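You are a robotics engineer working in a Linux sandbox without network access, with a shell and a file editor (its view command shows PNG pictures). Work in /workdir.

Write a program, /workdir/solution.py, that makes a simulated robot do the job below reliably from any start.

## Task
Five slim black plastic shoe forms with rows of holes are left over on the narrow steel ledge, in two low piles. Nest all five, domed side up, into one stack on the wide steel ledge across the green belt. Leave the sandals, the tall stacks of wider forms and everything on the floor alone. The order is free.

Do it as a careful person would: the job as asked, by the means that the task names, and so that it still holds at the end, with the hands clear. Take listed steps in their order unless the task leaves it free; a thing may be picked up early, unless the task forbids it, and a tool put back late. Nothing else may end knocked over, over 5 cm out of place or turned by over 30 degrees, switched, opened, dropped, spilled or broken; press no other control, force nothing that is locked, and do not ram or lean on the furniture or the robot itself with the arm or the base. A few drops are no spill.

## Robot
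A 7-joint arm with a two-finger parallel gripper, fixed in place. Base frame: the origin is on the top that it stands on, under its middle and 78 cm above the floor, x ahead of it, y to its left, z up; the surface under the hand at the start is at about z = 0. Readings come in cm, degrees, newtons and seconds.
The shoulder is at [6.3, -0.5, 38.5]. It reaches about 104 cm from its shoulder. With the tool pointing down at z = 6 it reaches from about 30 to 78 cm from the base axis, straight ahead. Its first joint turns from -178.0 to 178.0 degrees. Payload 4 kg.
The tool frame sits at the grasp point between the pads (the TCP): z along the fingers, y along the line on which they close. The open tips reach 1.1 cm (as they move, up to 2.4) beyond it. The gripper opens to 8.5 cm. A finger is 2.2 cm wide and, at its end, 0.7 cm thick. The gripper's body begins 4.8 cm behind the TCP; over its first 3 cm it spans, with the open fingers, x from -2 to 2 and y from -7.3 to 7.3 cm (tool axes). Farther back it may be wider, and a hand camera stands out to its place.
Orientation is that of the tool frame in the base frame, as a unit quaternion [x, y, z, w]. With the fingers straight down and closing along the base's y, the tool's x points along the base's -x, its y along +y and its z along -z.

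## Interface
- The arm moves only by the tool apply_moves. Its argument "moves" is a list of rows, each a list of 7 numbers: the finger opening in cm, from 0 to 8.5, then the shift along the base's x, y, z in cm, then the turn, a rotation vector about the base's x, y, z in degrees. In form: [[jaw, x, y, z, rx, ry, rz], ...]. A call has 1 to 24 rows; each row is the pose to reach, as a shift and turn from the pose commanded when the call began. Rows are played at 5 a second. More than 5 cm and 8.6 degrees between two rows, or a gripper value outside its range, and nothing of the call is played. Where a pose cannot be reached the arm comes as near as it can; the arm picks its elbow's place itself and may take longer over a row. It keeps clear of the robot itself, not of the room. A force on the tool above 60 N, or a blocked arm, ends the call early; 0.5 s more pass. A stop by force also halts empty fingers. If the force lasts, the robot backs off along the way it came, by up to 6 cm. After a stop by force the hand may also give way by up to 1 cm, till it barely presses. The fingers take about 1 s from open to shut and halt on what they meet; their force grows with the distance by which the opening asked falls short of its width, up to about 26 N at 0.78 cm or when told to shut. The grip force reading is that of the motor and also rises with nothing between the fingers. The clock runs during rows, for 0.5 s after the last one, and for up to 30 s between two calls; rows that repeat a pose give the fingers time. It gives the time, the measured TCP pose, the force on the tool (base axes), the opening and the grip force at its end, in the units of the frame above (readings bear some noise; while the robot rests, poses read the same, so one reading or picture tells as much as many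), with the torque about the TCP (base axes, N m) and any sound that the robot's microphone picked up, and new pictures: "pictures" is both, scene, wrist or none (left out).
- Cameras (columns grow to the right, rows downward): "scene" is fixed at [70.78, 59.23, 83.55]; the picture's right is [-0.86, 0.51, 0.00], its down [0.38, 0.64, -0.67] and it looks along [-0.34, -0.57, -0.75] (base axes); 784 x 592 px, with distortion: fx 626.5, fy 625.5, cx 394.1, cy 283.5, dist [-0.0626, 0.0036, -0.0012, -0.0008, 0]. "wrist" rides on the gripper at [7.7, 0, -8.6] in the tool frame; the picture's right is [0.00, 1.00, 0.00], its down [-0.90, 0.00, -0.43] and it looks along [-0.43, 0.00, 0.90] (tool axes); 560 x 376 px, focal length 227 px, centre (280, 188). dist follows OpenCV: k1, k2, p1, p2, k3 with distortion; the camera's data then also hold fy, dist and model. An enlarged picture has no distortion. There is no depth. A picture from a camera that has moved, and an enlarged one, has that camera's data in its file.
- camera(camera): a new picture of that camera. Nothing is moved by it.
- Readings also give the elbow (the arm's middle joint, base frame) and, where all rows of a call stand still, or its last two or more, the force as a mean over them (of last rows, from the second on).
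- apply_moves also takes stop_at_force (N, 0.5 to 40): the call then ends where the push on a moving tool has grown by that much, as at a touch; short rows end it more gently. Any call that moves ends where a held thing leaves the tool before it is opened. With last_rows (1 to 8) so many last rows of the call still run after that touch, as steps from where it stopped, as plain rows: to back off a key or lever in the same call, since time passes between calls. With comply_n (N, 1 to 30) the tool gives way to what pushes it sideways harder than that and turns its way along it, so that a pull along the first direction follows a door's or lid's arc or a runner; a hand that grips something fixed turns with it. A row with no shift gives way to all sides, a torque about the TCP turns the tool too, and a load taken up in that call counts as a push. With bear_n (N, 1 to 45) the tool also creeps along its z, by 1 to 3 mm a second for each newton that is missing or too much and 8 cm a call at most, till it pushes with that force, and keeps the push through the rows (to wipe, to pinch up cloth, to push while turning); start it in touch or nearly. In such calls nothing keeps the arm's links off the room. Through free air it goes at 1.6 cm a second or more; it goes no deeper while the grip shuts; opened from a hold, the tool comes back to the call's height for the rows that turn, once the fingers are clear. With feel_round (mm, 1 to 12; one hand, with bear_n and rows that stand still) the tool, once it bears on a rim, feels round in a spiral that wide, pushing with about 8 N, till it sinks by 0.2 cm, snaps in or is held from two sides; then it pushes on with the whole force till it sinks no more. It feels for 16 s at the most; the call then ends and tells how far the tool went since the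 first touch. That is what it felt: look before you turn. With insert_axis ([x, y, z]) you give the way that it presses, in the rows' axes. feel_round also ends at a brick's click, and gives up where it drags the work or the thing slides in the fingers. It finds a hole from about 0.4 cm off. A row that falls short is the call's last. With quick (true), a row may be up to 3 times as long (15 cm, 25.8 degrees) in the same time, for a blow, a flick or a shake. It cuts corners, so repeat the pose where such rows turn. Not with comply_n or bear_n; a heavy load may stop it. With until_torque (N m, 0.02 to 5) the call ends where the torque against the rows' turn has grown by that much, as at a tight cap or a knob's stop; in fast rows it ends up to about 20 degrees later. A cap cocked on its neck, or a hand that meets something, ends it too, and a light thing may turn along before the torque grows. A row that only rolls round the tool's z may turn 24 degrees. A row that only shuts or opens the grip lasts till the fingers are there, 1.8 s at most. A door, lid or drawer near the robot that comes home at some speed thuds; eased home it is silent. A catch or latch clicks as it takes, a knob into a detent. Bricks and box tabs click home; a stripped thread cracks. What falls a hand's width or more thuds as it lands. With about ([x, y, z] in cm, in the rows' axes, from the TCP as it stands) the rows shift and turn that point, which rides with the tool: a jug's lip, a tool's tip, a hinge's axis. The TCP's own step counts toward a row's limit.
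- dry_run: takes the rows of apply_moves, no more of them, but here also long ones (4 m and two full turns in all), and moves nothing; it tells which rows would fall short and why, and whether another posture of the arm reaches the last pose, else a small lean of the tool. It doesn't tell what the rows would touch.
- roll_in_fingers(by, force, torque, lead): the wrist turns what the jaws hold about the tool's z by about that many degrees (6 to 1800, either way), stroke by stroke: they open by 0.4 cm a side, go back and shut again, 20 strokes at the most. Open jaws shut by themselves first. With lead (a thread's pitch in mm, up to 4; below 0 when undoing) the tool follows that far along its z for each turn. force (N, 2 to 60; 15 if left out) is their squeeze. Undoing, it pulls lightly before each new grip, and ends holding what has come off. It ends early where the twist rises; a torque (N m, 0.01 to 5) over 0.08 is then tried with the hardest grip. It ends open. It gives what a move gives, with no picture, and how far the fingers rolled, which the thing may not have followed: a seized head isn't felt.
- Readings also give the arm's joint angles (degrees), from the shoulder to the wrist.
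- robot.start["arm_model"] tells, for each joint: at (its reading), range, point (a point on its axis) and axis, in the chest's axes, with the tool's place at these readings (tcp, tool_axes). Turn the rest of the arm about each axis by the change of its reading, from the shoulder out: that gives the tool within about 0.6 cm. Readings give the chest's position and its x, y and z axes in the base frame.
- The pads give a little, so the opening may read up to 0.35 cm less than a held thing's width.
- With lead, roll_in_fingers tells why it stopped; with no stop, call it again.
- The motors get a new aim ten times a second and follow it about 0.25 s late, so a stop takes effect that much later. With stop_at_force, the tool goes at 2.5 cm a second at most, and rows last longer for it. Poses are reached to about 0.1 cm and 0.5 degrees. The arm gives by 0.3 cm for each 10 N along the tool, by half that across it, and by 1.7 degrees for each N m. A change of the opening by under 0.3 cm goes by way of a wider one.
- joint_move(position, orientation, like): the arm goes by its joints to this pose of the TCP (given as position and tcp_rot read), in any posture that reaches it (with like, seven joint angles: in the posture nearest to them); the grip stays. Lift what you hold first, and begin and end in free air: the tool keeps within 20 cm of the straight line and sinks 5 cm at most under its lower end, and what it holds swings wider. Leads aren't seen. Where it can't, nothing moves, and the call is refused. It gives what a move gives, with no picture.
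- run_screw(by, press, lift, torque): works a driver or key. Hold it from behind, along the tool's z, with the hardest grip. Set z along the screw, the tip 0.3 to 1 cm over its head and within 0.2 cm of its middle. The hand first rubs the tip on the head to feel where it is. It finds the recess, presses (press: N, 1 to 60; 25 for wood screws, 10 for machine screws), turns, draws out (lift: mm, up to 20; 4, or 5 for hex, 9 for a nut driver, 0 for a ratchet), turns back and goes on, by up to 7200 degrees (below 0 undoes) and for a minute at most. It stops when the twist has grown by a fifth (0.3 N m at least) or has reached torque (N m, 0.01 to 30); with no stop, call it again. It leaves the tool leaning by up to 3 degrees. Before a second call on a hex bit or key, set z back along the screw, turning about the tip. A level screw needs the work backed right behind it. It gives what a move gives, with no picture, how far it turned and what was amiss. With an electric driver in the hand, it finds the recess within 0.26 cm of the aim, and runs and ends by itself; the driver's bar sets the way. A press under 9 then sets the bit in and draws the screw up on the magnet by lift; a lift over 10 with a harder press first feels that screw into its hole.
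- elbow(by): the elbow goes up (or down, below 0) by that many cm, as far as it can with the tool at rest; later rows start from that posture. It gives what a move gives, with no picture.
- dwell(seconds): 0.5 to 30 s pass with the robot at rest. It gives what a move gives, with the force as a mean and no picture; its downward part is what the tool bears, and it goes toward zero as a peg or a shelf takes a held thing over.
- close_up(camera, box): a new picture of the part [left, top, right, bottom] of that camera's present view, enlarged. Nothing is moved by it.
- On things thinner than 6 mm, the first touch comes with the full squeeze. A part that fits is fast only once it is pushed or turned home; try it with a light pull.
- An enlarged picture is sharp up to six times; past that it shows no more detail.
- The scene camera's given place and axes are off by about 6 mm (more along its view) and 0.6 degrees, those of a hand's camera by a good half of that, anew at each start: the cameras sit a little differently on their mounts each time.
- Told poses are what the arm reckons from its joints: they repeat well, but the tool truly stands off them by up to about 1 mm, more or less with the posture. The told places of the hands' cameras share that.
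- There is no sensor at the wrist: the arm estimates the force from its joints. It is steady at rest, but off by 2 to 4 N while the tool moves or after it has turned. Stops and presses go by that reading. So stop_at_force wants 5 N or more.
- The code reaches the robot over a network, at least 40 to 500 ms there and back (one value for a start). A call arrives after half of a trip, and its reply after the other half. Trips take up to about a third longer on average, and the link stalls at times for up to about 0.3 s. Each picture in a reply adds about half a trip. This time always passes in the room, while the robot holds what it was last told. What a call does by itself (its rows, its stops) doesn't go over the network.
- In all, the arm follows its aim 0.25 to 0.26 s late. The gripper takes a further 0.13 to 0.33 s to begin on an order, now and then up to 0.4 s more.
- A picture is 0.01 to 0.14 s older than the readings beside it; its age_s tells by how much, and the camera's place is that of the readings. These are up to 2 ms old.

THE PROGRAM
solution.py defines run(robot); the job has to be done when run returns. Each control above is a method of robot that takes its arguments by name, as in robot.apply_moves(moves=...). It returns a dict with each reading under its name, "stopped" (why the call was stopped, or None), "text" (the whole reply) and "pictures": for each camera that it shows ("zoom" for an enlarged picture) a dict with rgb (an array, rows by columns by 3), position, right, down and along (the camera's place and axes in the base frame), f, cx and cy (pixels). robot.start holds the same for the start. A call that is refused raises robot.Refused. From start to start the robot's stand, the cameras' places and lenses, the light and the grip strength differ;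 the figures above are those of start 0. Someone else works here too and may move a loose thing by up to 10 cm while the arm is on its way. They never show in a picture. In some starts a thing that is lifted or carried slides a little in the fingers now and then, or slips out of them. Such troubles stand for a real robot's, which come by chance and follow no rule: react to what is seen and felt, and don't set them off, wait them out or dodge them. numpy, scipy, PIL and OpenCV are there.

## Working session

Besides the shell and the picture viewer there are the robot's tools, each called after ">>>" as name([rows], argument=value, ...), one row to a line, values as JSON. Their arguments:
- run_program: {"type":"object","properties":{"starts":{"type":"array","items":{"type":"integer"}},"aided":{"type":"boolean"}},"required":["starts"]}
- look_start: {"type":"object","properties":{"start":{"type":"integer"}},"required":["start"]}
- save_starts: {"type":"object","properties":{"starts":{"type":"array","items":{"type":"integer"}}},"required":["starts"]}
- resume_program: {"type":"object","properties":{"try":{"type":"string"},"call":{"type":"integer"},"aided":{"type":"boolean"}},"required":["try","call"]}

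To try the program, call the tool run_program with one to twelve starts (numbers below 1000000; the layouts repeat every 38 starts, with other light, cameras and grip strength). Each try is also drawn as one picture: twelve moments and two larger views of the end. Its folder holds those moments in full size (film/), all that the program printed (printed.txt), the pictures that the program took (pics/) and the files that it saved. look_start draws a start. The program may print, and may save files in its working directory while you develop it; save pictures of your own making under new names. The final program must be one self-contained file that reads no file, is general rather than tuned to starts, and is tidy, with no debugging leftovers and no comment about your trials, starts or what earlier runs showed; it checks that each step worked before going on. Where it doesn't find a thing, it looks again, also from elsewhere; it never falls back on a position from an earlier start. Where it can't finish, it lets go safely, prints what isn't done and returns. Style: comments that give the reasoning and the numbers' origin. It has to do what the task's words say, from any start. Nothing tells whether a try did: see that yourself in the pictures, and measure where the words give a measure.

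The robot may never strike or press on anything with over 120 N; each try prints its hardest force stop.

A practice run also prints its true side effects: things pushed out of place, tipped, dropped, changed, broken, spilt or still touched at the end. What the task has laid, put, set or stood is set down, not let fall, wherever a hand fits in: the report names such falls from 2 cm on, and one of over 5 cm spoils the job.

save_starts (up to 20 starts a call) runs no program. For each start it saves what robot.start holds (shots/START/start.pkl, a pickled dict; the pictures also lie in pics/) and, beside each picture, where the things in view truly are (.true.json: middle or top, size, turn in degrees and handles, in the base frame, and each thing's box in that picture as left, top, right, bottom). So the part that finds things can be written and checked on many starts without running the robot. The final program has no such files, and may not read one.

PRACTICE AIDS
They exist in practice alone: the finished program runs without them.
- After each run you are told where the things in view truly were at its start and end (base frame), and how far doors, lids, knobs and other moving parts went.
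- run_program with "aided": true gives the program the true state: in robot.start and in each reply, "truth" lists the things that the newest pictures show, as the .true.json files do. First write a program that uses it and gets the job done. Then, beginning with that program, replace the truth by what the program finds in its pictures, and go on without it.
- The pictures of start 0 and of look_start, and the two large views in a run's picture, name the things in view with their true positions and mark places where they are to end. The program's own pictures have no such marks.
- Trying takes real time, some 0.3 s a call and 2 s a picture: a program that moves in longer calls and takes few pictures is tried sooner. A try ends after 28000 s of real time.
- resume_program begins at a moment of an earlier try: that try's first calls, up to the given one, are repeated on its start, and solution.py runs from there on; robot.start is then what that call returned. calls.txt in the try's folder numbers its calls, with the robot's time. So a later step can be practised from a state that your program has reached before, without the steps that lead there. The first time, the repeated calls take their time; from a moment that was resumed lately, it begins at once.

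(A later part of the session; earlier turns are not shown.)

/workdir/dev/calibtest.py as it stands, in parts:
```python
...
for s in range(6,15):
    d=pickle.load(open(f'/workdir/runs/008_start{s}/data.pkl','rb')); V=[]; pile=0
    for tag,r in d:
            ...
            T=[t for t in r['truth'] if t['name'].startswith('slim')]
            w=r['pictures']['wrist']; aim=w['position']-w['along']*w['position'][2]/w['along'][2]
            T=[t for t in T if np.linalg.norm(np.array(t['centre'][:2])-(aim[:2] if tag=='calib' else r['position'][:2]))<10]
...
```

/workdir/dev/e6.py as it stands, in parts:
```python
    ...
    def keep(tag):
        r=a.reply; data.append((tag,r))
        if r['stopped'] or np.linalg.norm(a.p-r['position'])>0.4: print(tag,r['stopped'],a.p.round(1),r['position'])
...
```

View /tmp/v/a.png

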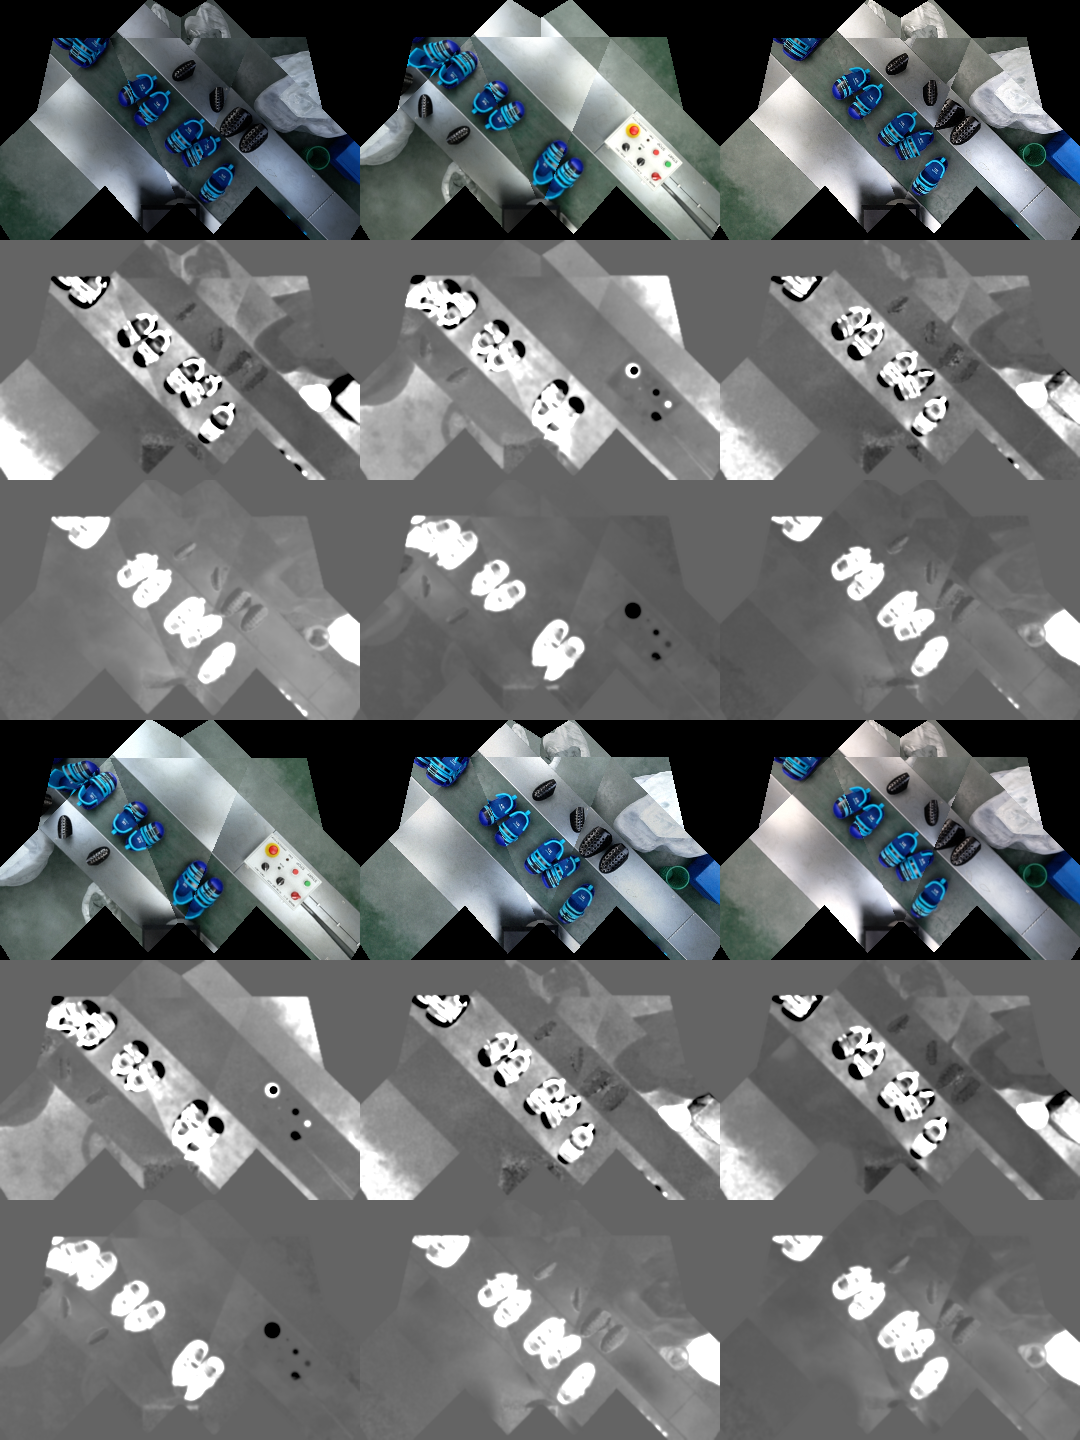

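```bash
cd /workdir/dev/parts; cat > p1.py <<'E'
"""Nest the five slim shoe forms into one stack on the wide steel ledge.

The hand camera first maps the belt, the two ledges and what stands on them. Forms are
found, counted and checked by fitting the outline of their known shape to the edges in
the pictures. They are carried one by one, low and round the sandals, so that one that
slips has a short fall onto flat ground, where it is found and picked up again.

Lengths are in cm, angles in degrees, forces in N, all in the base frame.
"""
import cv2
import numpy as np
from scipy import ndimage, sparse
from scipy.sparse.csgraph import dijkstra
from scipy.spatial.transform import Rotation

FORMS = 5

# The form's shape, measured in pictures from all sides. Its frame lies in the plane of the
# rim, with y toward the toe and z toward the dome. Each row is a cross-section: y, half
# width at the rim, height of the dome, and the height at which the wall begins (the rear
# is open and overhangs).
SECTIONS = [(6.04, 0.32, 0.06, 0), (5.9, 0.86, 0.4, 0), (5.6, 1.42, 1.05, 0),
            (5.2, 1.88, 1.87, 0), (4.8, 2.22, 2.5, 0), (4.0, 2.7, 2.67, 0),
            (3.0, 3.09, 2.89, 0), (2.0, 3.35, 3.1, 0), (0.8, 3.54, 3.35, 0),
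            (-0.5, 3.63, 3.61, 0), (-2.0, 3.63, 3.91, 0), (-3.33, 3.55, 4.16, 0),
            (-4.7, 3.41, 4.42, 2.16), (-6.04, 3.25, 4.67, 4.28)]
FORM_HEIGHT = 4.7
PITCH = 0.61                # what one more nested form adds to a pile's height
UP = np.array([0.0, 0.0, 1.0])


def form_shell():
    """Points on a form's outside; the two powers give the cross-sections their curve."""
    points = []
    for y, half_width, top, low in SECTIONS:
        for z in low + (top - low) * np.array([0, 0.35, 0.6, 0.78, 0.9, 0.97, 1]):
            x = half_width * max(1 - (z / top) ** 0.9, 0) ** 0.382
            points += [(x, y, z), (-x, y, z)]
    return np.array(points)


SHELL = form_shell()


def wrap(angle):
    return (angle + 180.0) % 360.0 - 180.0


def unit(angle):
    return np.array([np.cos(np.radians(angle)), np.sin(np.radians(angle))])


def bearing(vector):
    return float(np.degrees(np.arctan2(vector[1], vector[0])))


def apart(a, b):
    """Distance of two places as seen from above."""
    return float(np.hypot(a[0] - b[0], a[1] - b[1]))


def rotation(vector):
    return Rotation.from_rotvec(vector, degrees=True).as_matrix()


def rotation_vector(matrix):
    return Rotation.from_matrix(matrix).as_rotvec(degrees=True)


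class Pile:
    """One form or several nested ones: the lowest one's pose, and the top one's rise over it."""

    def __init__(self, place, axes, rise=0.0):
        self.place, self.axes, self.rise = np.array(place, float), axes, rise
        self.support = 0.0      # share of its outline that the pictures bore out

    @staticmethod
    def standing(place, heading, count=1):
        """A pile that stands domed side up, with its toe toward the heading."""
        return Pile([place[0], place[1], 0], rotation((heading - 90) * UP), (count - 1) * PITCH)

    @property
    def count(self):
        return max(1, round(self.rise / PITCH) + 1)

    @property
    def heading(self):
        return bearing(self.axes[:, 1])

    def points(self):
        """The lowest form's shell, then the top one's."""
        return np.r_[SHELL, SHELL + self.rise * UP] @ self.axes.T + self.place


E
cat > p2.py <<'E'
# ---------------------------------------------------------------- seeing

def tool_box(x, y, z):
    return [(a, b, c) for a in x for b in y for c in z]


# The open hand as the robot's data sheet gives it (tool frame): its body and two fingers.
OPEN_HAND = [tool_box((-2, 2), (-7.3, 7.3), (-7.8, -4.8))] + [
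    tool_box((-1.1, 1.1), (4.25 * side, 5.2 * side), (1.1,))
    + tool_box((-1.5, 1.5), (3.0 * side, 7.3 * side), (-4.8,))
    + tool_box((-1.5, 1.5), (7.0 * side,), (-2.5,)) for side in (-1, 1)]


class View:
    """A picture of the hand camera, and where it was taken from."""

    def __init__(self, reply, mount):
        picture = reply["pictures"]["wrist"]
        self.rgb, self.focal = picture["rgb"], picture["f"]
        self.centre = np.array([picture["cx"], picture["cy"]]) - 0.5
        self.told_origin = np.array(picture["position"])
        self.told_axes = np.array([picture[name] for name in ("right", "down", "along")])
        self.tool = Rotation.from_quat(reply["tcp_rot"]).as_matrix()
        # Black is dark in every channel, while the belt and the sandals are not.
        self.value = cv2.GaussianBlur(self.rgb.max(axis=2).astype(np.float32), (0, 0), 0.6)
        self.clear = np.zeros(self.value.shape, np.uint8)
        self.clear[3:-3, 3:-3] = 1
        self.set_mount(mount)
        for part in OPEN_HAND:
            self.hide(np.array(part) @ self.tool.T + reply["position"], margin=10)

    def set_mount(self, mount):
        """Allow for the camera's shift and turn on its mount (six numbers, tool frame)."""
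        self.origin = self.told_origin + self.tool @ mount[:3]
        self.axes = self.told_axes @ rotation(self.tool @ mount[3:]).T

    def project(self, points):
        """Pixels and depths of points; those behind the camera land far off the picture."""
        seen = (points - self.origin) @ self.axes.T
        depth = np.maximum(seen[..., 2], 0.5)
        return (seen[..., :2] / depth[..., None] * self.focal + self.centre).astype(np.float32), depth

    def hide(self, points, margin):
        """Leave out the part of the picture that a known convex thing covers."""
        hull = cv2.convexHull(self.project(points)[0]).astype(np.int32)
        cv2.fillConvexPoly(self.clear, hull, 0)
        cv2.polylines(self.clear, [hull], True, 0, 2 * margin)

    def shows(self, pixels):
        return sample(self.clear, pixels, cv2.INTER_NEAREST) > 0

    def outline(self, pile, samples):
        """Even steps round a pile's outline: points, outward normals in the picture, and
        for each point how much it belongs to the top form."""
        points = np.c_[pile.points(), np.repeat([0, 1], len(SHELL))]
        pixels = self.project(points[:, :3])[0]
        ring = cv2.convexHull(pixels, returnPoints=False)[:, 0]
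        ring = np.r_[ring, ring[0]]
        run = np.r_[0, np.cumsum(np.linalg.norm(np.diff(pixels[ring], axis=0), axis=1))]
        steps = (np.arange(samples) + 0.5) / samples * run[-1]
        on = np.stack([np.interp(steps, run, column) for column in points[ring].T], axis=1)
        side = np.diff(pixels[ring], axis=0)[np.searchsorted(run, steps) - 1]
        normals = side[:, ::-1] * [1, -1] / np.linalg.norm(side, axis=1, keepdims=True)
        return on[:, :3], normals, on[:, 3]


def sample(image, pixels, how=cv2.INTER_LINEAR):
    """An image's values at an array of (column, row) places; 0 outside."""
    grid = np.asarray(pixels, np.float32)
    values = cv2.remap(image, grid.reshape(len(grid), -1, 2), None, how)
    return values.reshape(grid.shape[:-1] + image.shape[2:])


def edge_offsets(view, pixels, normals, reach):
    """Along each normal, the offset (px) of the best step from dark to light, and its contrast."""
    steps = np.arange(-np.ceil(reach) - 3, np.ceil(reach) + 3.1, 0.5)
    profile = sample(view.value, pixels[:, None] + steps[:, None] * normals[:, None], cv2.INTER_CUBIC)
    slope = 2 * np.gradient(profile, axis=1)
    # The steel mirrors dark things as soft blurs; only what is sharper than 2 px counts.
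    sharp = slope - ndimage.gaussian_filter1d(slope, 4, axis=1)
    inner = np.roll(profile, 3, axis=1)
    peak = (slope >= np.roll(slope, 1, axis=1)) & (slope >= np.roll(slope, -1, axis=1))
    contrast = np.where(peak & (abs(steps) <= reach), sharp / (inner + 15), 0).clip(0)
    best = np.argmax(np.sqrt(contrast) * (1.3 - (steps / reach) ** 2).clip(0), axis=1).clip(1, len(steps) - 2)
    rows = np.arange(len(best))
    before, at, after = (slope[rows, best + k] for k in (-1, 0, 1))
    between = (0.5 * (before - after) / np.minimum(before - 2 * at + after, -1e-6)).clip(-0.5, 0.5)
    return steps[best] + 0.5 * between, contrast[rows, best]


# How far a fit may move each of its numbers (one standard deviation): shift along x, y, z,
# turn about x, y, z, and the rise of the top form.
STANDING = np.array([3, 3, 0, 0, 0, 30, 1.5])
LYING = np.array([3, 3, 3, 30, 30, 30, 0])
# The camera sits about 0.3 cm and 0.35 degrees off its told place, says the data sheet.
MOUNT_PLAY = np.array([0.3, 0.3, 0.4, 0.35, 0.35, 0.35])
FAINT = 0.04                # least contrast of an edge; the picture's grain stays below it


def fit(views, guess, freedom, mount=None, reach=1.2):
    """Move a pile till its outline lies on the edges in all views (Gauss-Newton steps, with
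    a search that narrows from reach to 0.25 cm). A mount that is given is refined in place."""
    pile = Pile(guess.place, guess.axes, guess.rise)
    play = np.r_[freedom, MOUNT_PLAY if mount is not None else np.zeros(6)]
    moved = np.r_[np.zeros(7), mount if mount is not None else np.zeros(6)]
    for within in np.geomspace(reach, 0.25, 8):
        rows, misses, weights, hits = [], [], [], []
        for view in views:
            points, normals, upper = view.outline(pile, 80)
            pixels, depth = view.project(points)
            size = depth / view.focal
            offsets, contrast = edge_offsets(view, pixels, normals, max(within / size.mean(), 1.5))
            shown = view.shows(pixels)
            # A point's shift along this vector moves its image along the normal.
            slant = (normals * (pixels - view.centre)).sum(axis=1) / view.focal
            across = np.c_[normals, -slant] @ view.axes
            rows.append(np.c_[across, np.radians(np.cross(points - pile.place, across)),
                              upper * (across @ pile.axes[:, 2]), -across @ view.tool,
                              -np.radians(np.cross(points - view.origin, across)) @ view.tool])
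            misses.append(offsets * size)
            weights.append(shown * (contrast > FAINT) * np.minimum(contrast / 0.2, 1))
            hits += list(((contrast > FAINT) & (abs(offsets) < np.maximum(0.15 / size, 1)))[shown])
        rows, misses = np.concatenate(rows) * play, np.concatenate(misses)
        # Far misses are mostly other things' edges. Neighbouring samples err together, so
        # each counts as if it were 0.2 cm unsure.
        weights = np.concatenate(weights) / (1 + (3 * misses / within) ** 2) / 0.2 ** 2
        step = play * np.linalg.solve(rows.T * weights @ rows + np.eye(13),
                                      rows.T * weights @ misses - moved / np.maximum(play, 1e-9))
        moved += step
        pile = Pile(pile.place + step[:3], rotation(step[3:6]) @ pile.axes, max(pile.rise + step[6], 0))
        if mount is not None:
            mount += step[7:]
            for view in views:
                view.set_mount(mount)
    # An outline that is mostly hidden proves little: half of it is asked for at the least.
    pile.support = sum(hits) / max(len(hits), 40 * len(views))
    return pile


def search(view, shapes, radius, keep):
    """Slide the outlines of the given piles over the picture, up to radius from where they
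    are, and return the few that match best, moved to their best places."""
    middle, depth = view.project(shapes[0].place)
    step = 0.35 * view.focal / depth        # the search runs on cells of 0.35 cm
    span, border = int(radius / 0.35), 40
    cells = np.arange(-span - border, span + border + 1)
    window = middle + step * np.stack(np.meshgrid(cells, cells), axis=-1)
    patch = sample(cv2.GaussianBlur(np.log(view.value + 15), (0, 0), 0.5 * step), window)
    usable = ndimage.binary_erosion(view.shows(window))
    down, right = (usable * slope for slope in np.gradient(patch))
    near = np.hypot(*np.meshgrid(cells, cells))[border:-border, border:-border] <= span
    found = []
    for shape in shapes:
        points, normals, _ = view.outline(shape, 32)
        spots = np.round((view.project(points)[0] - middle) / step).clip(-border, border).astype(int)
        score = 0
        for (column, row), normal in zip(spots + border, normals):
            part = np.s_[row:row + 2 * span + 1, column:column + 2 * span + 1]
            # Capped, so that a whole faint outline beats a short stretch of a strong edge.
            score = score + np.sqrt((normal[0] * right[part] + normal[1] * down[part]).clip(0, 0.3))
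        row, column = np.unravel_index(np.argmax(score * near), near.shape)
        pixel = view.project(shape.place)[0] + step * (np.array([column, row]) - span)
        ray = np.r_[(pixel - view.centre) / view.focal, 1] @ view.axes
        place = view.origin + ray * (shape.place[2] - view.origin[2]) / ray[2]
        found.append((score[row, column], Pile(place, shape.axes, shape.rise)))
    return [pile for _, pile in sorted(found, key=lambda entry: -entry[0])[:keep]]


def find_standing(views, place, radius, count):
    """The standing pile that fits best within radius of a place."""
    shapes = [Pile.standing(place, heading, count) for heading in range(0, 360, 10)]
    guesses = search(views[0], shapes, radius, keep=6)
    return max((fit(views, guess, STANDING) for guess in guesses), key=lambda pile: pile.support)


E
cd ..; cat > devlib.py <<'E'
import pickle,time
for n in ('p1','p2','p3'):
    try: exec(open(f'/workdir/dev/parts/{n}.py').read())
    except FileNotFoundError: pass
np.set_printoptions(precision=2,suppress=True,linewidth=170)
def draw(view,piles,scale=1,gamma=0.6):
    im=(255*(view.rgb[...,::-1]/255.)**gamma).astype(np.uint8).copy()
    im[view.clear==0]=(im[view.clear==0]*0.7+[60,0,0]).astype('u1')
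    im=cv2.resize(im,None,fx=scale,fy=scale,interpolation=cv2.INTER_CUBIC)
    for p in piles:
        h=cv2.convexHull(view.project(p.points())[0]); cv2.polylines(im,[np.int32(((h+.5)*scale-.5)*16)],True,(0,0,255),1,cv2.LINE_AA,4)
    return im
def sheet(ims,cols,path='/tmp/v/a.png'):
    while len(ims)%cols: ims.append(np.zeros_like(ims[0]))
    cv2.imwrite(path,np.vstack([np.hstack(ims[i:i+cols]) for i in range(0,len(ims),cols)]))
def slim(r): return [t for t in r['truth'] if t['name'].startswith('slim')]
def err(p,r):
    T=[t for t in slim(r) if apart(t['centre'],p.place)<5]
    if not T: return 'none'
    c=np.mean([t['centre'] for t in T],0); d=p.axes.T@(p.place-c)
    return 'dx %.2f dy %.2f dyaw %.1f n %.2f sup %.2f'%(d[0],d[1],wrap(p.heading-90-T[0]['yaw']),p.rise/PITCH+1,p.support)
E
cat > t1.py <<'E'
exec(open('devlib.py').read())
ims=[]
for s in range(6,15):
    d=pickle.load(open(f'/workdir/runs/008_start{s}/data.pkl','rb')); mount=np.zeros(6)
    T=slim(d[0][1]); tags=[t for t,_ in d]; R=[r for _,r in d]
    i=tags.index('high'); V=[View(r,mount) for r in R[i:i+4]]
    t0=time.time(); p=find_standing(V[:1],np.array(T[0]['centre'])+[3,-4,0],12,2); t1=time.time()
    print(s,'high',err(p,R[i]),round(t1-t0,2))
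    p=fit(V,p,STANDING,mount); p=fit(V,p,STANDING,mount,0.6); print('  cal',err(p,R[i]),mount,[round(fit([v],p,0*STANDING,reach=.25).support,2) for v in V])
    for k in range(i+4,len(d)):
        if tags[k] in('pre','high'):
            v=View(R[k],mount); q=find_standing([v],np.array(R[k]['position'])+[2,2,0],10,2); print('  ',tags[k],err(q,R[k]))
            if tags[k]=='pre' and s<12: ims.append(draw(v,[q]))
sheet(ims,3)
E
python3 t1.py
```

```text
6 high dx 0.37 dy -0.03 dyaw -0.1 n 2.64 sup 0.95 0.05
  cal dx 0.00 dy -0.07 dyaw -0.2 n 2.87 sup 0.97 [-0.01  0.22  0.01 -0.25 -0.02 -0.04] [np.float64(0.9), np.float64(1.0), np.float64(1.0), np.float64(0.98)]
   pre dx -0.01 dy -0.04 dyaw -0.2 n 2.73 sup 1.00
   high dx 0.01 dy 0.09 dyaw -0.0 n 1.54 sup 0.97
   pre dx 0.02 dy -0.02 dyaw 0.0 n 1.73 sup 0.97
7 high dx -0.23 dy -0.08 dyaw -0.1 n 2.79 sup 0.91 0.05
  cal dx -0.01 dy 0.02 dyaw 0.0 n 3.13 sup 0.95 [-0.18 -0.11  0.1   0.17 -0.08  0.04] [np.float64(0.89), np.float64(0.98), np.float64(0.98), np.float64(0.95)]
   pre dx -0.05 dy 0.00 dyaw -0.0 n 3.21 sup 1.00
   high dx 0.03 dy 0.06 dyaw 0.1 n 1.90 sup 0.95
   pre dx 0.04 dy 0.02 dyaw -0.0 n 2.11 sup 0.94
8 high dx 0.03 dy 0.40 dyaw -0.2 n 2.62 sup 0.96 0.05
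  cal dx -0.09 dy 0.06 dyaw -0.2 n 3.19 sup 0.98 [ 0.32  0.14 -0.23  0.02  0.06 -0.  ] [np.float64(0.96), np.float64(1.0), np.float64(0.99), np.float64(0.98)]
   pre dx -0.08 dy 0.05 dyaw -0.2 n 2.97 sup 1.00
   high dx -0.04 dy 0.14 dyaw -0.1 n 2.02 sup 1.00
   pre dx -0.01 dy 0.10 dyaw -0.1 n 2.02 sup 0.99
9 high dx -0.55 dy 0.00 dyaw 0.4 n 2.65 sup 0.93 0.05
  cal dx 0.06 dy 0.06 dyaw 0.2 n 3.17 sup 0.98 [-0.05 -0.44 -0.12  0.3  -0.12  0.09] [np.float64(0.94), np.float64(1.0), np.float64(0.99), np.float64(0.98)]
   pre dx 0.03 dy 0.13 dyaw 0.3 n 3.12 sup 1.00
   high dx 0.12 dy 0.02 dyaw 0.1 n 1.81 sup 0.96
   pre dx 0.04 dy 0.03 dyaw 0.4 n 2.09 sup 0.97
10 high dx 0.07 dy 0.14 dyaw 0.4 n 2.90 sup 0.90 0.05
  cal dx 0.04 dy 0.03 dyaw 0.5 n 3.17 sup 0.95 [ 0.01  0.04  0.07  0.02 -0.02 -0.01] [np.float64(0.91), np.float64(0.98), np.float64(0.95), np.float64(0.99)]
   pre dx -0.02 dy 0.08 dyaw 0.4 n 3.18 sup 1.00
   high dx 0.11 dy 0.02 dyaw 0.5 n 1.82 sup 0.95
   pre dx 0.04 dy 0.12 dyaw 0.4 n 2.23 sup 0.93
11 high dx -0.32 dy 0.18 dyaw 0.0 n 3.77 sup 0.95 0.05
  cal dx -0.09 dy 0.03 dyaw -0.1 n 3.45 sup 0.98 [-0.08 -0.21  0.26  0.03  0.22  0.02] [np.float64(0.94), np.float64(1.0), np.float64(0.99), np.float64(0.99)]
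   pre dx -0.09 dy 0.00 dyaw -0.0 n 3.28 sup 1.00
   high dx -0.08 dy 0.13 dyaw -0.1 n 2.29 sup 0.97
   pre dx -0.08 dy 0.04 dyaw 0.1 n 2.33 sup 0.97
12 high dx -0.04 dy -0.17 dyaw -0.6 n 4.04 sup 0.99 0.05
  cal dx -0.05 dy 0.06 dyaw -0.6 n 3.26 sup 0.98 [-0.3  -0.14  0.63 -0.26 -0.02  0.05] [np.float64(0.95), np.float64(1.0), np.float64(0.99), np.float64(0.98)]
   pre dx -0.10 dy 0.07 dyaw -0.3 n 3.18 sup 0.99
   high dx 0.08 dy 0.09 dyaw -0.6 n 2.07 sup 0.99
   pre dx 0.04 dy 0.03 dyaw -0.3 n 2.26 sup 0.97
13 high dx 0.20 dy -0.18 dyaw 0.1 n 3.53 sup 1.00 0.05
  cal dx -0.01 dy -0.04 dyaw -0.1 n 3.20 sup 0.99 [-0.17  0.23  0.34  0.04 -0.08 -0.05] [np.float64(0.99), np.float64(0.99), np.float64(0.99), np.float64(1.0)]
   pre dx -0.00 dy -0.03 dyaw -0.2 n 3.12 sup 1.00
   high dx -0.02 dy 0.01 dyaw 0.1 n 2.04 sup 0.96
   pre dx 0.02 dy 0.05 dyaw -0.1 n 2.17 sup 0.99
14 high dx -0.24 dy 0.17 dyaw 0.0 n 3.53 sup 0.94 0.05
  cal dx -0.11 dy -0.12 dyaw -0.0 n 3.43 sup 0.96 [ 0.05 -0.13  0.27  0.01  0.16 -0.  ] [np.float64(0.88), np.float64(1.0), np.float64(0.99), np.float64(0.96)]
   pre dx -0.04 dy -0.14 dyaw -0.0 n 3.40 sup 1.00
   high dx -0.20 dy 0.11 dyaw -0.1 n 1.95 sup 0.96
   pre dx -0.15 dy -0.02 dyaw 0.2 n 2.53 sup 0.96
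```

View /tmp/v/a.png

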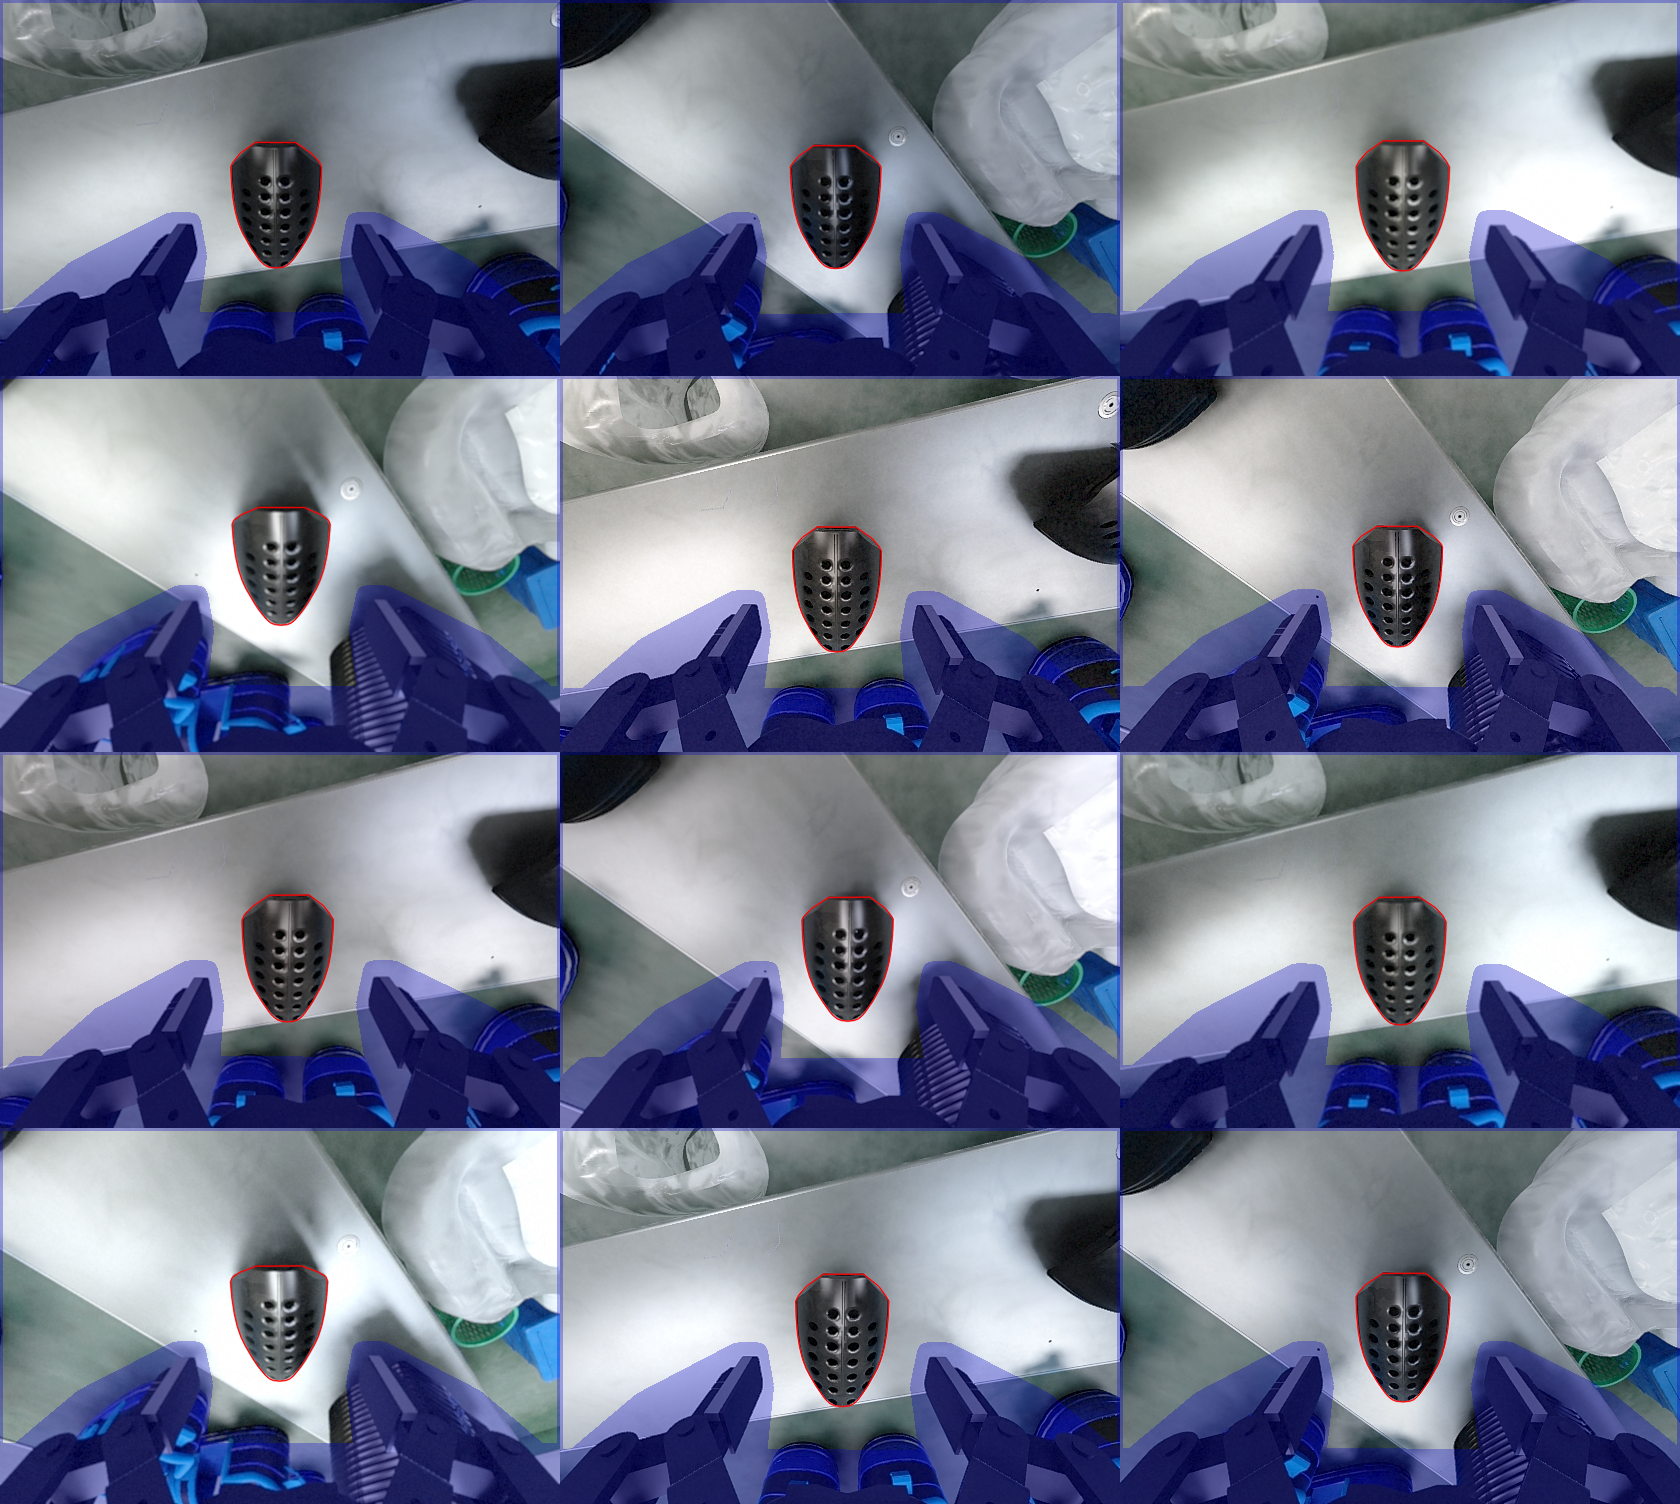

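```bash
cd /workdir/dev/parts; cat > p3.py <<'E'
# ---------------------------------------------------------------- the bench

AXIS = np.array([6.0, 0.0])         # the arm's first joint, under its shoulder
# The map has cells of 1 cm and covers all that the arm reaches; its axes are x and y.
CELLS = np.stack(np.meshgrid(np.arange(-105.0, 116), np.arange(-110.0, 111), [0.0], indexing="ij"), axis=-1)[:, :, 0]
RADIUS = np.linalg.norm(CELLS[..., :2] - AXIS, axis=-1)
SANDAL_HEIGHT = 7.6
LOAD_RADIUS = 7.5           # a held form with the fingers round it, from the form's middle
HAND_RADIUS = 13.0          # the same with the camera, which passes over sandals but not over tall things
LOW = 2.5                   # a carried form's clearance: enough for it to slide and tip a little in the grip


class Unfinished(Exception):
    """The job can't go on; the message says why."""


def cell_of(place):
    index = np.round(np.asarray(place)[..., :2] - CELLS[0, 0, :2]).astype(int).clip(0, len(CELLS) - 1)
    return index[..., 0], index[..., 1]


def distance_to(mask):
    return ndimage.distance_transform_edt(~mask) if mask.any() else np.full(mask.shape, np.inf)


def footprint(pile):
    mask = np.zeros(RADIUS.shape, np.uint8)
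    cv2.fillConvexPoly(mask, cv2.convexHull(np.stack(cell_of(pile.points())[::-1], axis=1).astype(np.int32)), 1)
    return mask > 0


def from_above(view, points):
    """A view's log colours at points of the bench's top, and which of them it shows well."""
    pixels, _ = view.project(points)
    colours = np.log(cv2.GaussianBlur(view.rgb.astype(np.float32), (0, 0), 1.0) + 8)
    steep = np.linalg.norm((points - view.origin)[..., :2], axis=-1) < 1.3 * view.origin[2]
    return sample(colours, pixels), view.shows(pixels) & steep


def tint(colours, channel):
    """By how much one channel of log colours stands out over the other two."""
    return 1.5 * (colours[..., channel] - colours.mean(axis=-1))


def line_direction(views):
    """The bearing across the bench: the one along which its long straight edges pile up best."""
    places, slopes = [], []
    for view in views:
        colours, shown = from_above(view, CELLS)
        slope = np.stack(np.gradient(colours.mean(axis=-1)), axis=-1)
        size = np.linalg.norm(slope, axis=-1)
        edge = ndimage.binary_erosion(shown) & (size > 0.04) & (distance_to(tint(colours, 2) > 0.35) > 3)
        places.append(CELLS[edge][:, :2])
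        slopes.append(slope[edge] / size[edge, None])
    places, slopes = np.concatenate(places), np.concatenate(slopes)
    return max(np.arange(0, 180, 0.25), key=lambda angle: np.sum(np.bincount(
        (places @ unit(angle) + 200).astype(int), (slopes @ unit(angle)) ** 3) ** 2))


class Bench:
    """Where the belt and the ledges run, and what stands on them."""

    def __init__(self, views):
        angle = line_direction(views)
        ruler = np.arange(-110, 110, 0.5)
        across, along = np.r_[unit(angle), 0], np.r_[unit(angle + 90), 0]
        strips = [from_above(view, ruler[::2, None, None] * along + ruler[:, None] * across) for view in views]
        colours, shown = (np.concatenate(part) for part in zip(*strips))
        colours = np.ma.array(colours, mask=np.repeat(~shown[..., None] | (tint(colours, 2) > 0.35)[..., None], 3, -1))

        def step(image, gap):
            """The median change over each line along the bench; 0 where under 40 cm of it are seen."""
            change = np.roll(image, -gap, axis=1) - np.roll(image, gap, axis=1)
            return np.ma.median(change, axis=0).filled(0) * (change.count(axis=0) > 40)

        # The belt is the band at which it gets greener and, 15 to 60 cm on, less green again.
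        greener = step(tint(colours, 1), 2)
        width = ruler - ruler[:, None]
        score = np.sqrt(greener.clip(0)[:, None] * (-greener).clip(0)) * (width > 15) * (width < 60)
        if score.max() < 0.01:
            raise Unfinished("the green belt isn't seen")
        belt = ruler[list(np.unravel_index(np.argmax(score), score.shape))]
        # Each ledge ends at the strongest line that runs 10 to 45 cm beside the belt.
        line = abs(step(colours.mean(axis=-1), 1)) + 3 * abs(step(tint(colours, 1), 1))
        ends = [ruler[np.argmax(line * (out > 10) * (out < 45))] for out in (belt[0] - ruler, ruler - belt[1])]
        narrow, wide = sorted([(ends[0], belt[0]), (belt[1], ends[1])], key=lambda band: band[1] - band[0])
        position = CELLS @ across
        # For each cell, how far it lies inside each band; below 0 is outside.
        self.narrow, self.wide, self.belt, self.top = (
            np.minimum(position - low, high - position) for low, high in (narrow, wide, belt, ends))
        self.sandals = np.zeros(RADIUS.shape, bool)
        self.tall = np.zeros(RADIUS.shape, bool)
        self.seen = np.zeros(RADIUS.shape, bool)
        self.busy = np.zeros(RADIUS.shape, bool)

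    def update(self, views, piles):
        """Map the things on the bench anew where these views show it. A thing hides the ground
        behind it, so a cell is taken only if it looks so in all views that show it."""
        taken = np.ones((3,) + RADIUS.shape, bool)
        covered = np.zeros(RADIUS.shape, bool)
        for view in views:
            colours, shown = from_above(view, CELLS)
            steel = shown & (self.top > 1) & (self.belt < -1)
            if not steel.any():
                continue
            colours = colours - np.median(colours[steel], axis=0)       # against the light and its colour cast
            sandal = ndimage.binary_fill_holes(ndimage.binary_closing(tint(colours, 2) > 0.35, iterations=2))
            other = steel & (distance_to(sandal) > 2) & ~view.covered_by(piles, CELLS)
            dark = colours.max(axis=-1) < -1.0
            bright = np.ptp(colours, axis=-1) > 0.5
            tall = ndimage.binary_closing(other & (dark | bright), iterations=2)
            busy = other & (abs(ndimage.laplace(colours.mean(axis=-1))) > 0.15) & ndimage.binary_erosion(shown)
            taken &= np.array([sandal, ndimage.binary_opening(tall), distance_to(busy) < 3]) | ~shown
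            covered |= shown
        for layer, new in zip((self.sandals, self.tall, self.busy), taken):
            layer[covered] = (new & (self.top > -2))[covered]
        self.seen |= covered

    def travel_costs(self, piles):
        """For a form's middle at each cell: what a cm of way costs, and the height to keep."""
        cost = np.ones(RADIUS.shape)
        height = np.full(RADIUS.shape, LOW)
        things = [(self.sandals, SANDAL_HEIGHT + 1.5)]
        things += [(footprint(pile), pile.points()[:, 2].max() + 1.0) for pile in piles]
        for mask, over in things:
            room = distance_to(mask) - LOAD_RADIUS
            # A form that slips over a thing tumbles, so even a long way round is the better one.
            cost += 25 * (room < 0) + 3 * (1 - room / 5).clip(0, 1) ** 2
            height = np.maximum(height, over * (room < 0))
        room = distance_to(self.tall | (~self.seen & (self.top > 0))) - HAND_RADIUS
        cost += (3 * (1 - room).clip(0)) ** 1.5
        cost += 4 * (8 - self.top).clip(0, 15)          # keep off the rim: the floor is out of reach
        # The tool points straight down from 30 to 78 cm; beyond that it leans ever more.
        cost += 20 * (31 - RADIUS).clip(0) + 0.15 * (RADIUS - 76).clip(0) + 20 * (RADIUS - 92).clip(0)
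        return cost, height

    def ways_from(self, start, piles):
        cost, height = self.travel_costs(piles)
        index = np.arange(cost.size).reshape(cost.shape)
        inner = index[2:-2, 2:-2].ravel()
        hops = [(0, 1), (1, 0), (1, 1), (1, -1), (1, 2), (2, 1), (1, -2), (2, -1)]
        ends = [inner + a * cost.shape[1] + b for a, b in hops]
        weights = [np.hypot(*hop) * (cost.flat[inner] + cost.flat[end]) / 2 for hop, end in zip(hops, ends)]
        graph = sparse.csr_matrix((np.concatenate(weights), (np.tile(inner, len(hops)), np.concatenate(ends))),
                                  shape=(cost.size, cost.size))
        total, before = dijkstra(graph, directed=False, indices=index[cell_of(start)], return_predecessors=True)
        return total.reshape(cost.shape), before, height

    def route(self, start, goal, piles):
        """The cheapest way for a held form, in steps of 1 cm: x, y, and the height of its lowest point."""
        _, before, height = self.ways_from(start, piles)
        chain = [np.ravel_multi_index(cell_of(goal), height.shape)]
        while before[chain[-1]] >= 0:
            chain.append(before[chain[-1]])
        way = np.array([start[:2], *CELLS.reshape(-1, 3)[chain[-2:0:-1], :2], goal[:2]])
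        run = np.r_[0, np.cumsum(np.linalg.norm(np.diff(way, axis=0), axis=1))]
        steps = np.linspace(0, run[-1], int(run[-1]) + 2)
        way = np.stack([np.interp(steps, run, column) for column in way.T], axis=1)
        way[1:-1] = ndimage.gaussian_filter1d(way, 1.5, axis=0, mode="nearest")[1:-1]
        # The height changes by 1.5 cm a step at most, and always outside the thing that asks for it.
        return np.c_[way, (height[cell_of(way)] - 1.5 * abs(steps - steps[:, None])).max(axis=1)]

    def stack_place(self, piles):
        """A bare place in the middle of the wide ledge, in easy reach, with a short way to it."""
        total = self.ways_from(piles[0].place, piles)[0]
        room = distance_to(self.tall | self.busy | self.sandals | ~self.seen)
        good = (self.wide > 8) & (room > 10) & (RADIUS > 46) & (RADIUS < 60)
        if not good.any():
            raise Unfinished("no bare place on the wide ledge is in reach")
        score = np.where(good, total - 4 * self.wide - 4 * room.clip(0, 20), np.inf)
        return CELLS[np.unravel_index(np.argmin(score), score.shape)]


def find_piles(views, region, known):
    """All standing piles with their middle in a region of the map, besides the known ones."""
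    found = list(known)
    for view in views:
        colours, shown = from_above(view, CELLS + 2 * UP)
        if not (region & shown).any():
            continue
        # Dark patches of a form's size are the places to try.
        darkness = ndimage.gaussian_filter(shown * (np.median(colours[shown]) - colours.max(axis=-1)), 2.5)
        seeds = (darkness == ndimage.maximum_filter(darkness, 7)) & (darkness > 0.1) & region & shown
        for seed in CELLS[seeds]:
            pile = find_standing([view], seed, 5, 2)
            if (pile.support > 0.75 and pile.count <= FORMS and region[cell_of(pile.place)]
                    and all(apart(pile.place, other.place) > 5 for other in found)):
                found.append(pile)
    return found[len(known):]


E
python3 - <<'E'
s=open('p2.py').read()
s=s.replace('''    def shows(self, pixels):
''','''    def covered_by(self, piles, points):
        """Which points lie behind one of the piles, or within 2 cm of that."""
        mask = np.zeros_like(self.clear)
        for pile in piles:
            pixels, depth = self.project(pile.points())
            cover(mask, pixels, 1, int(2 * self.focal / depth.mean()))
        return sample(mask, self.project(points)[0], cv2.INTER_NEAREST) > 0

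    def shows(self, pixels):
''')
s=s.replace('''        hull = cv2.convexHull(self.project(points)[0]).astype(np.int32)
        cv2.fillConvexPoly(self.clear, hull, 0)
        cv2.polylines(self.clear, [hull], True, 0, 2 * margin)
''','''        cover(self.clear, self.project(points)[0], 0, margin)
''')
s=s.replace('''def sample(image''','''def cover(image, pixels, value, margin):
    """Paint the convex hull of the pixels, with a margin round it."""
    hull = cv2.convexHull(pixels).round().astype(np.int32)
    cv2.fillConvexPoly(image, hull, value)
    cv2.polylines(image, [hull], True, value, max(2 * margin, 1))


def sample(image''')
open('p2.py','w').write(s)
E
cd ..; cat >> devlib.py <<'E'
def drawmap(b,piles=(),ways=(),pts=(),k=3):
    im=np.zeros(RADIUS.shape+(3,),'u1')+30
    im[b.top>0]=(170,170,170); im[b.wide>0]=(210,210,210); im[b.belt>0]=(90,130,90); im[~b.seen]//=2
    im[b.busy]=(0,200,230); im[b.sandals]=(255,120,0); im[b.tall]=(0,0,160)
    for p in piles: im[footprint(p)]=(0,0,0)
    im=cv2.resize(im,None,fx=k,fy=k,interpolation=cv2.INTER_NEAREST)
    px=lambda q:(int((q[1]+110.5)*k),int((q[0]+105.5)*k))
    for w in ways:
        for q in w: cv2.circle(im,px(q),1,(0,255,0) if q[2]<LOW+.1 else (255,0,255),-1)
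    for q in pts: cv2.circle(im,px(q),4,(0,0,255),-1)
    return im[::-1,::-1][:135*k,15*k:-15*k].copy()
E
cat > t2.py <<'E'
exec(open('devlib.py').read())
ims=[]
for s in range(6,15):
    d=pickle.load(open(f'/workdir/runs/008_start{s}/data.pkl','rb')); mount=np.zeros(6)
    V=[View(r,mount) for t,r in d if t=='survey']
    t0=time.time(); b=Bench(V); t1=time.time()
    P=find_piles(V,b.narrow>0,[]); t2=time.time()
    print(s,line_direction(V),b.narrow.max()*2,b.belt.max()*2,b.wide.max()*2,[err(p,d[0][1]) for p in P])
    b.update(V,P); q=b.stack_place(P); t3=time.time()
    W=[b.route(p.place,q,P[i:]) for i,p in enumerate(P)]; print('   ',q,[ (len(w),RADIUS[cell_of(w)].min().round(),RADIUS[cell_of(w)].max().round()) for w in W],np.diff([t0,t1,t2,t3,time.time()]))
    ims.append(drawmap(b,P,W,[q]))
sheet(ims,3)
E
python3 t2.py
```

```text
6 135.0 19.894444302728346 30.982756057296925 31.24264068711932 ['dx 0.16 dy -0.22 dyaw 0.8 n 1.56 sup 1.00', 'dx 0.17 dy -0.08 dyaw 0.1 n 3.07 sup 1.00']
    [43. 46.  0.] [(104, np.float64(56.0), np.float64(81.0)), (80, np.float64(59.0), np.float64(81.0))] [0.49 0.37 0.43 0.04]
7 135.0 20.41421356237313 30.32590180780455 31.448701447779314 ['dx -0.23 dy 0.07 dyaw -0.2 n 1.67 sup 0.96', 'dx -0.12 dy 0.34 dyaw 0.9 n 1.26 sup 0.93']
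    [ 63. -18.   0.] [(79, np.float64(31.0), np.float64(60.0)), (98, np.float64(31.0), np.float64(77.0))] [0.38 0.25 0.35 0.04]
8 135.25 19.998308775946924 30.99928394324865 30.99917607805122 ['dx 0.09 dy 0.71 dyaw -0.3 n 2.19 sup 0.98', 'dx -0.61 dy 0.37 dyaw -0.1 n 3.06 sup 0.93']Traceback (most recent call last):
  File "/workdir/dev/t2.py", line 9, in <module>
    b.update(V,P); q=b.stack_place(P); t3=time.time()
                     ~~~~~~~~~~~~~^^^
  File "<string>", line 169, in stack_place
Unfinished: no bare place on the wide ledge is in reach
```

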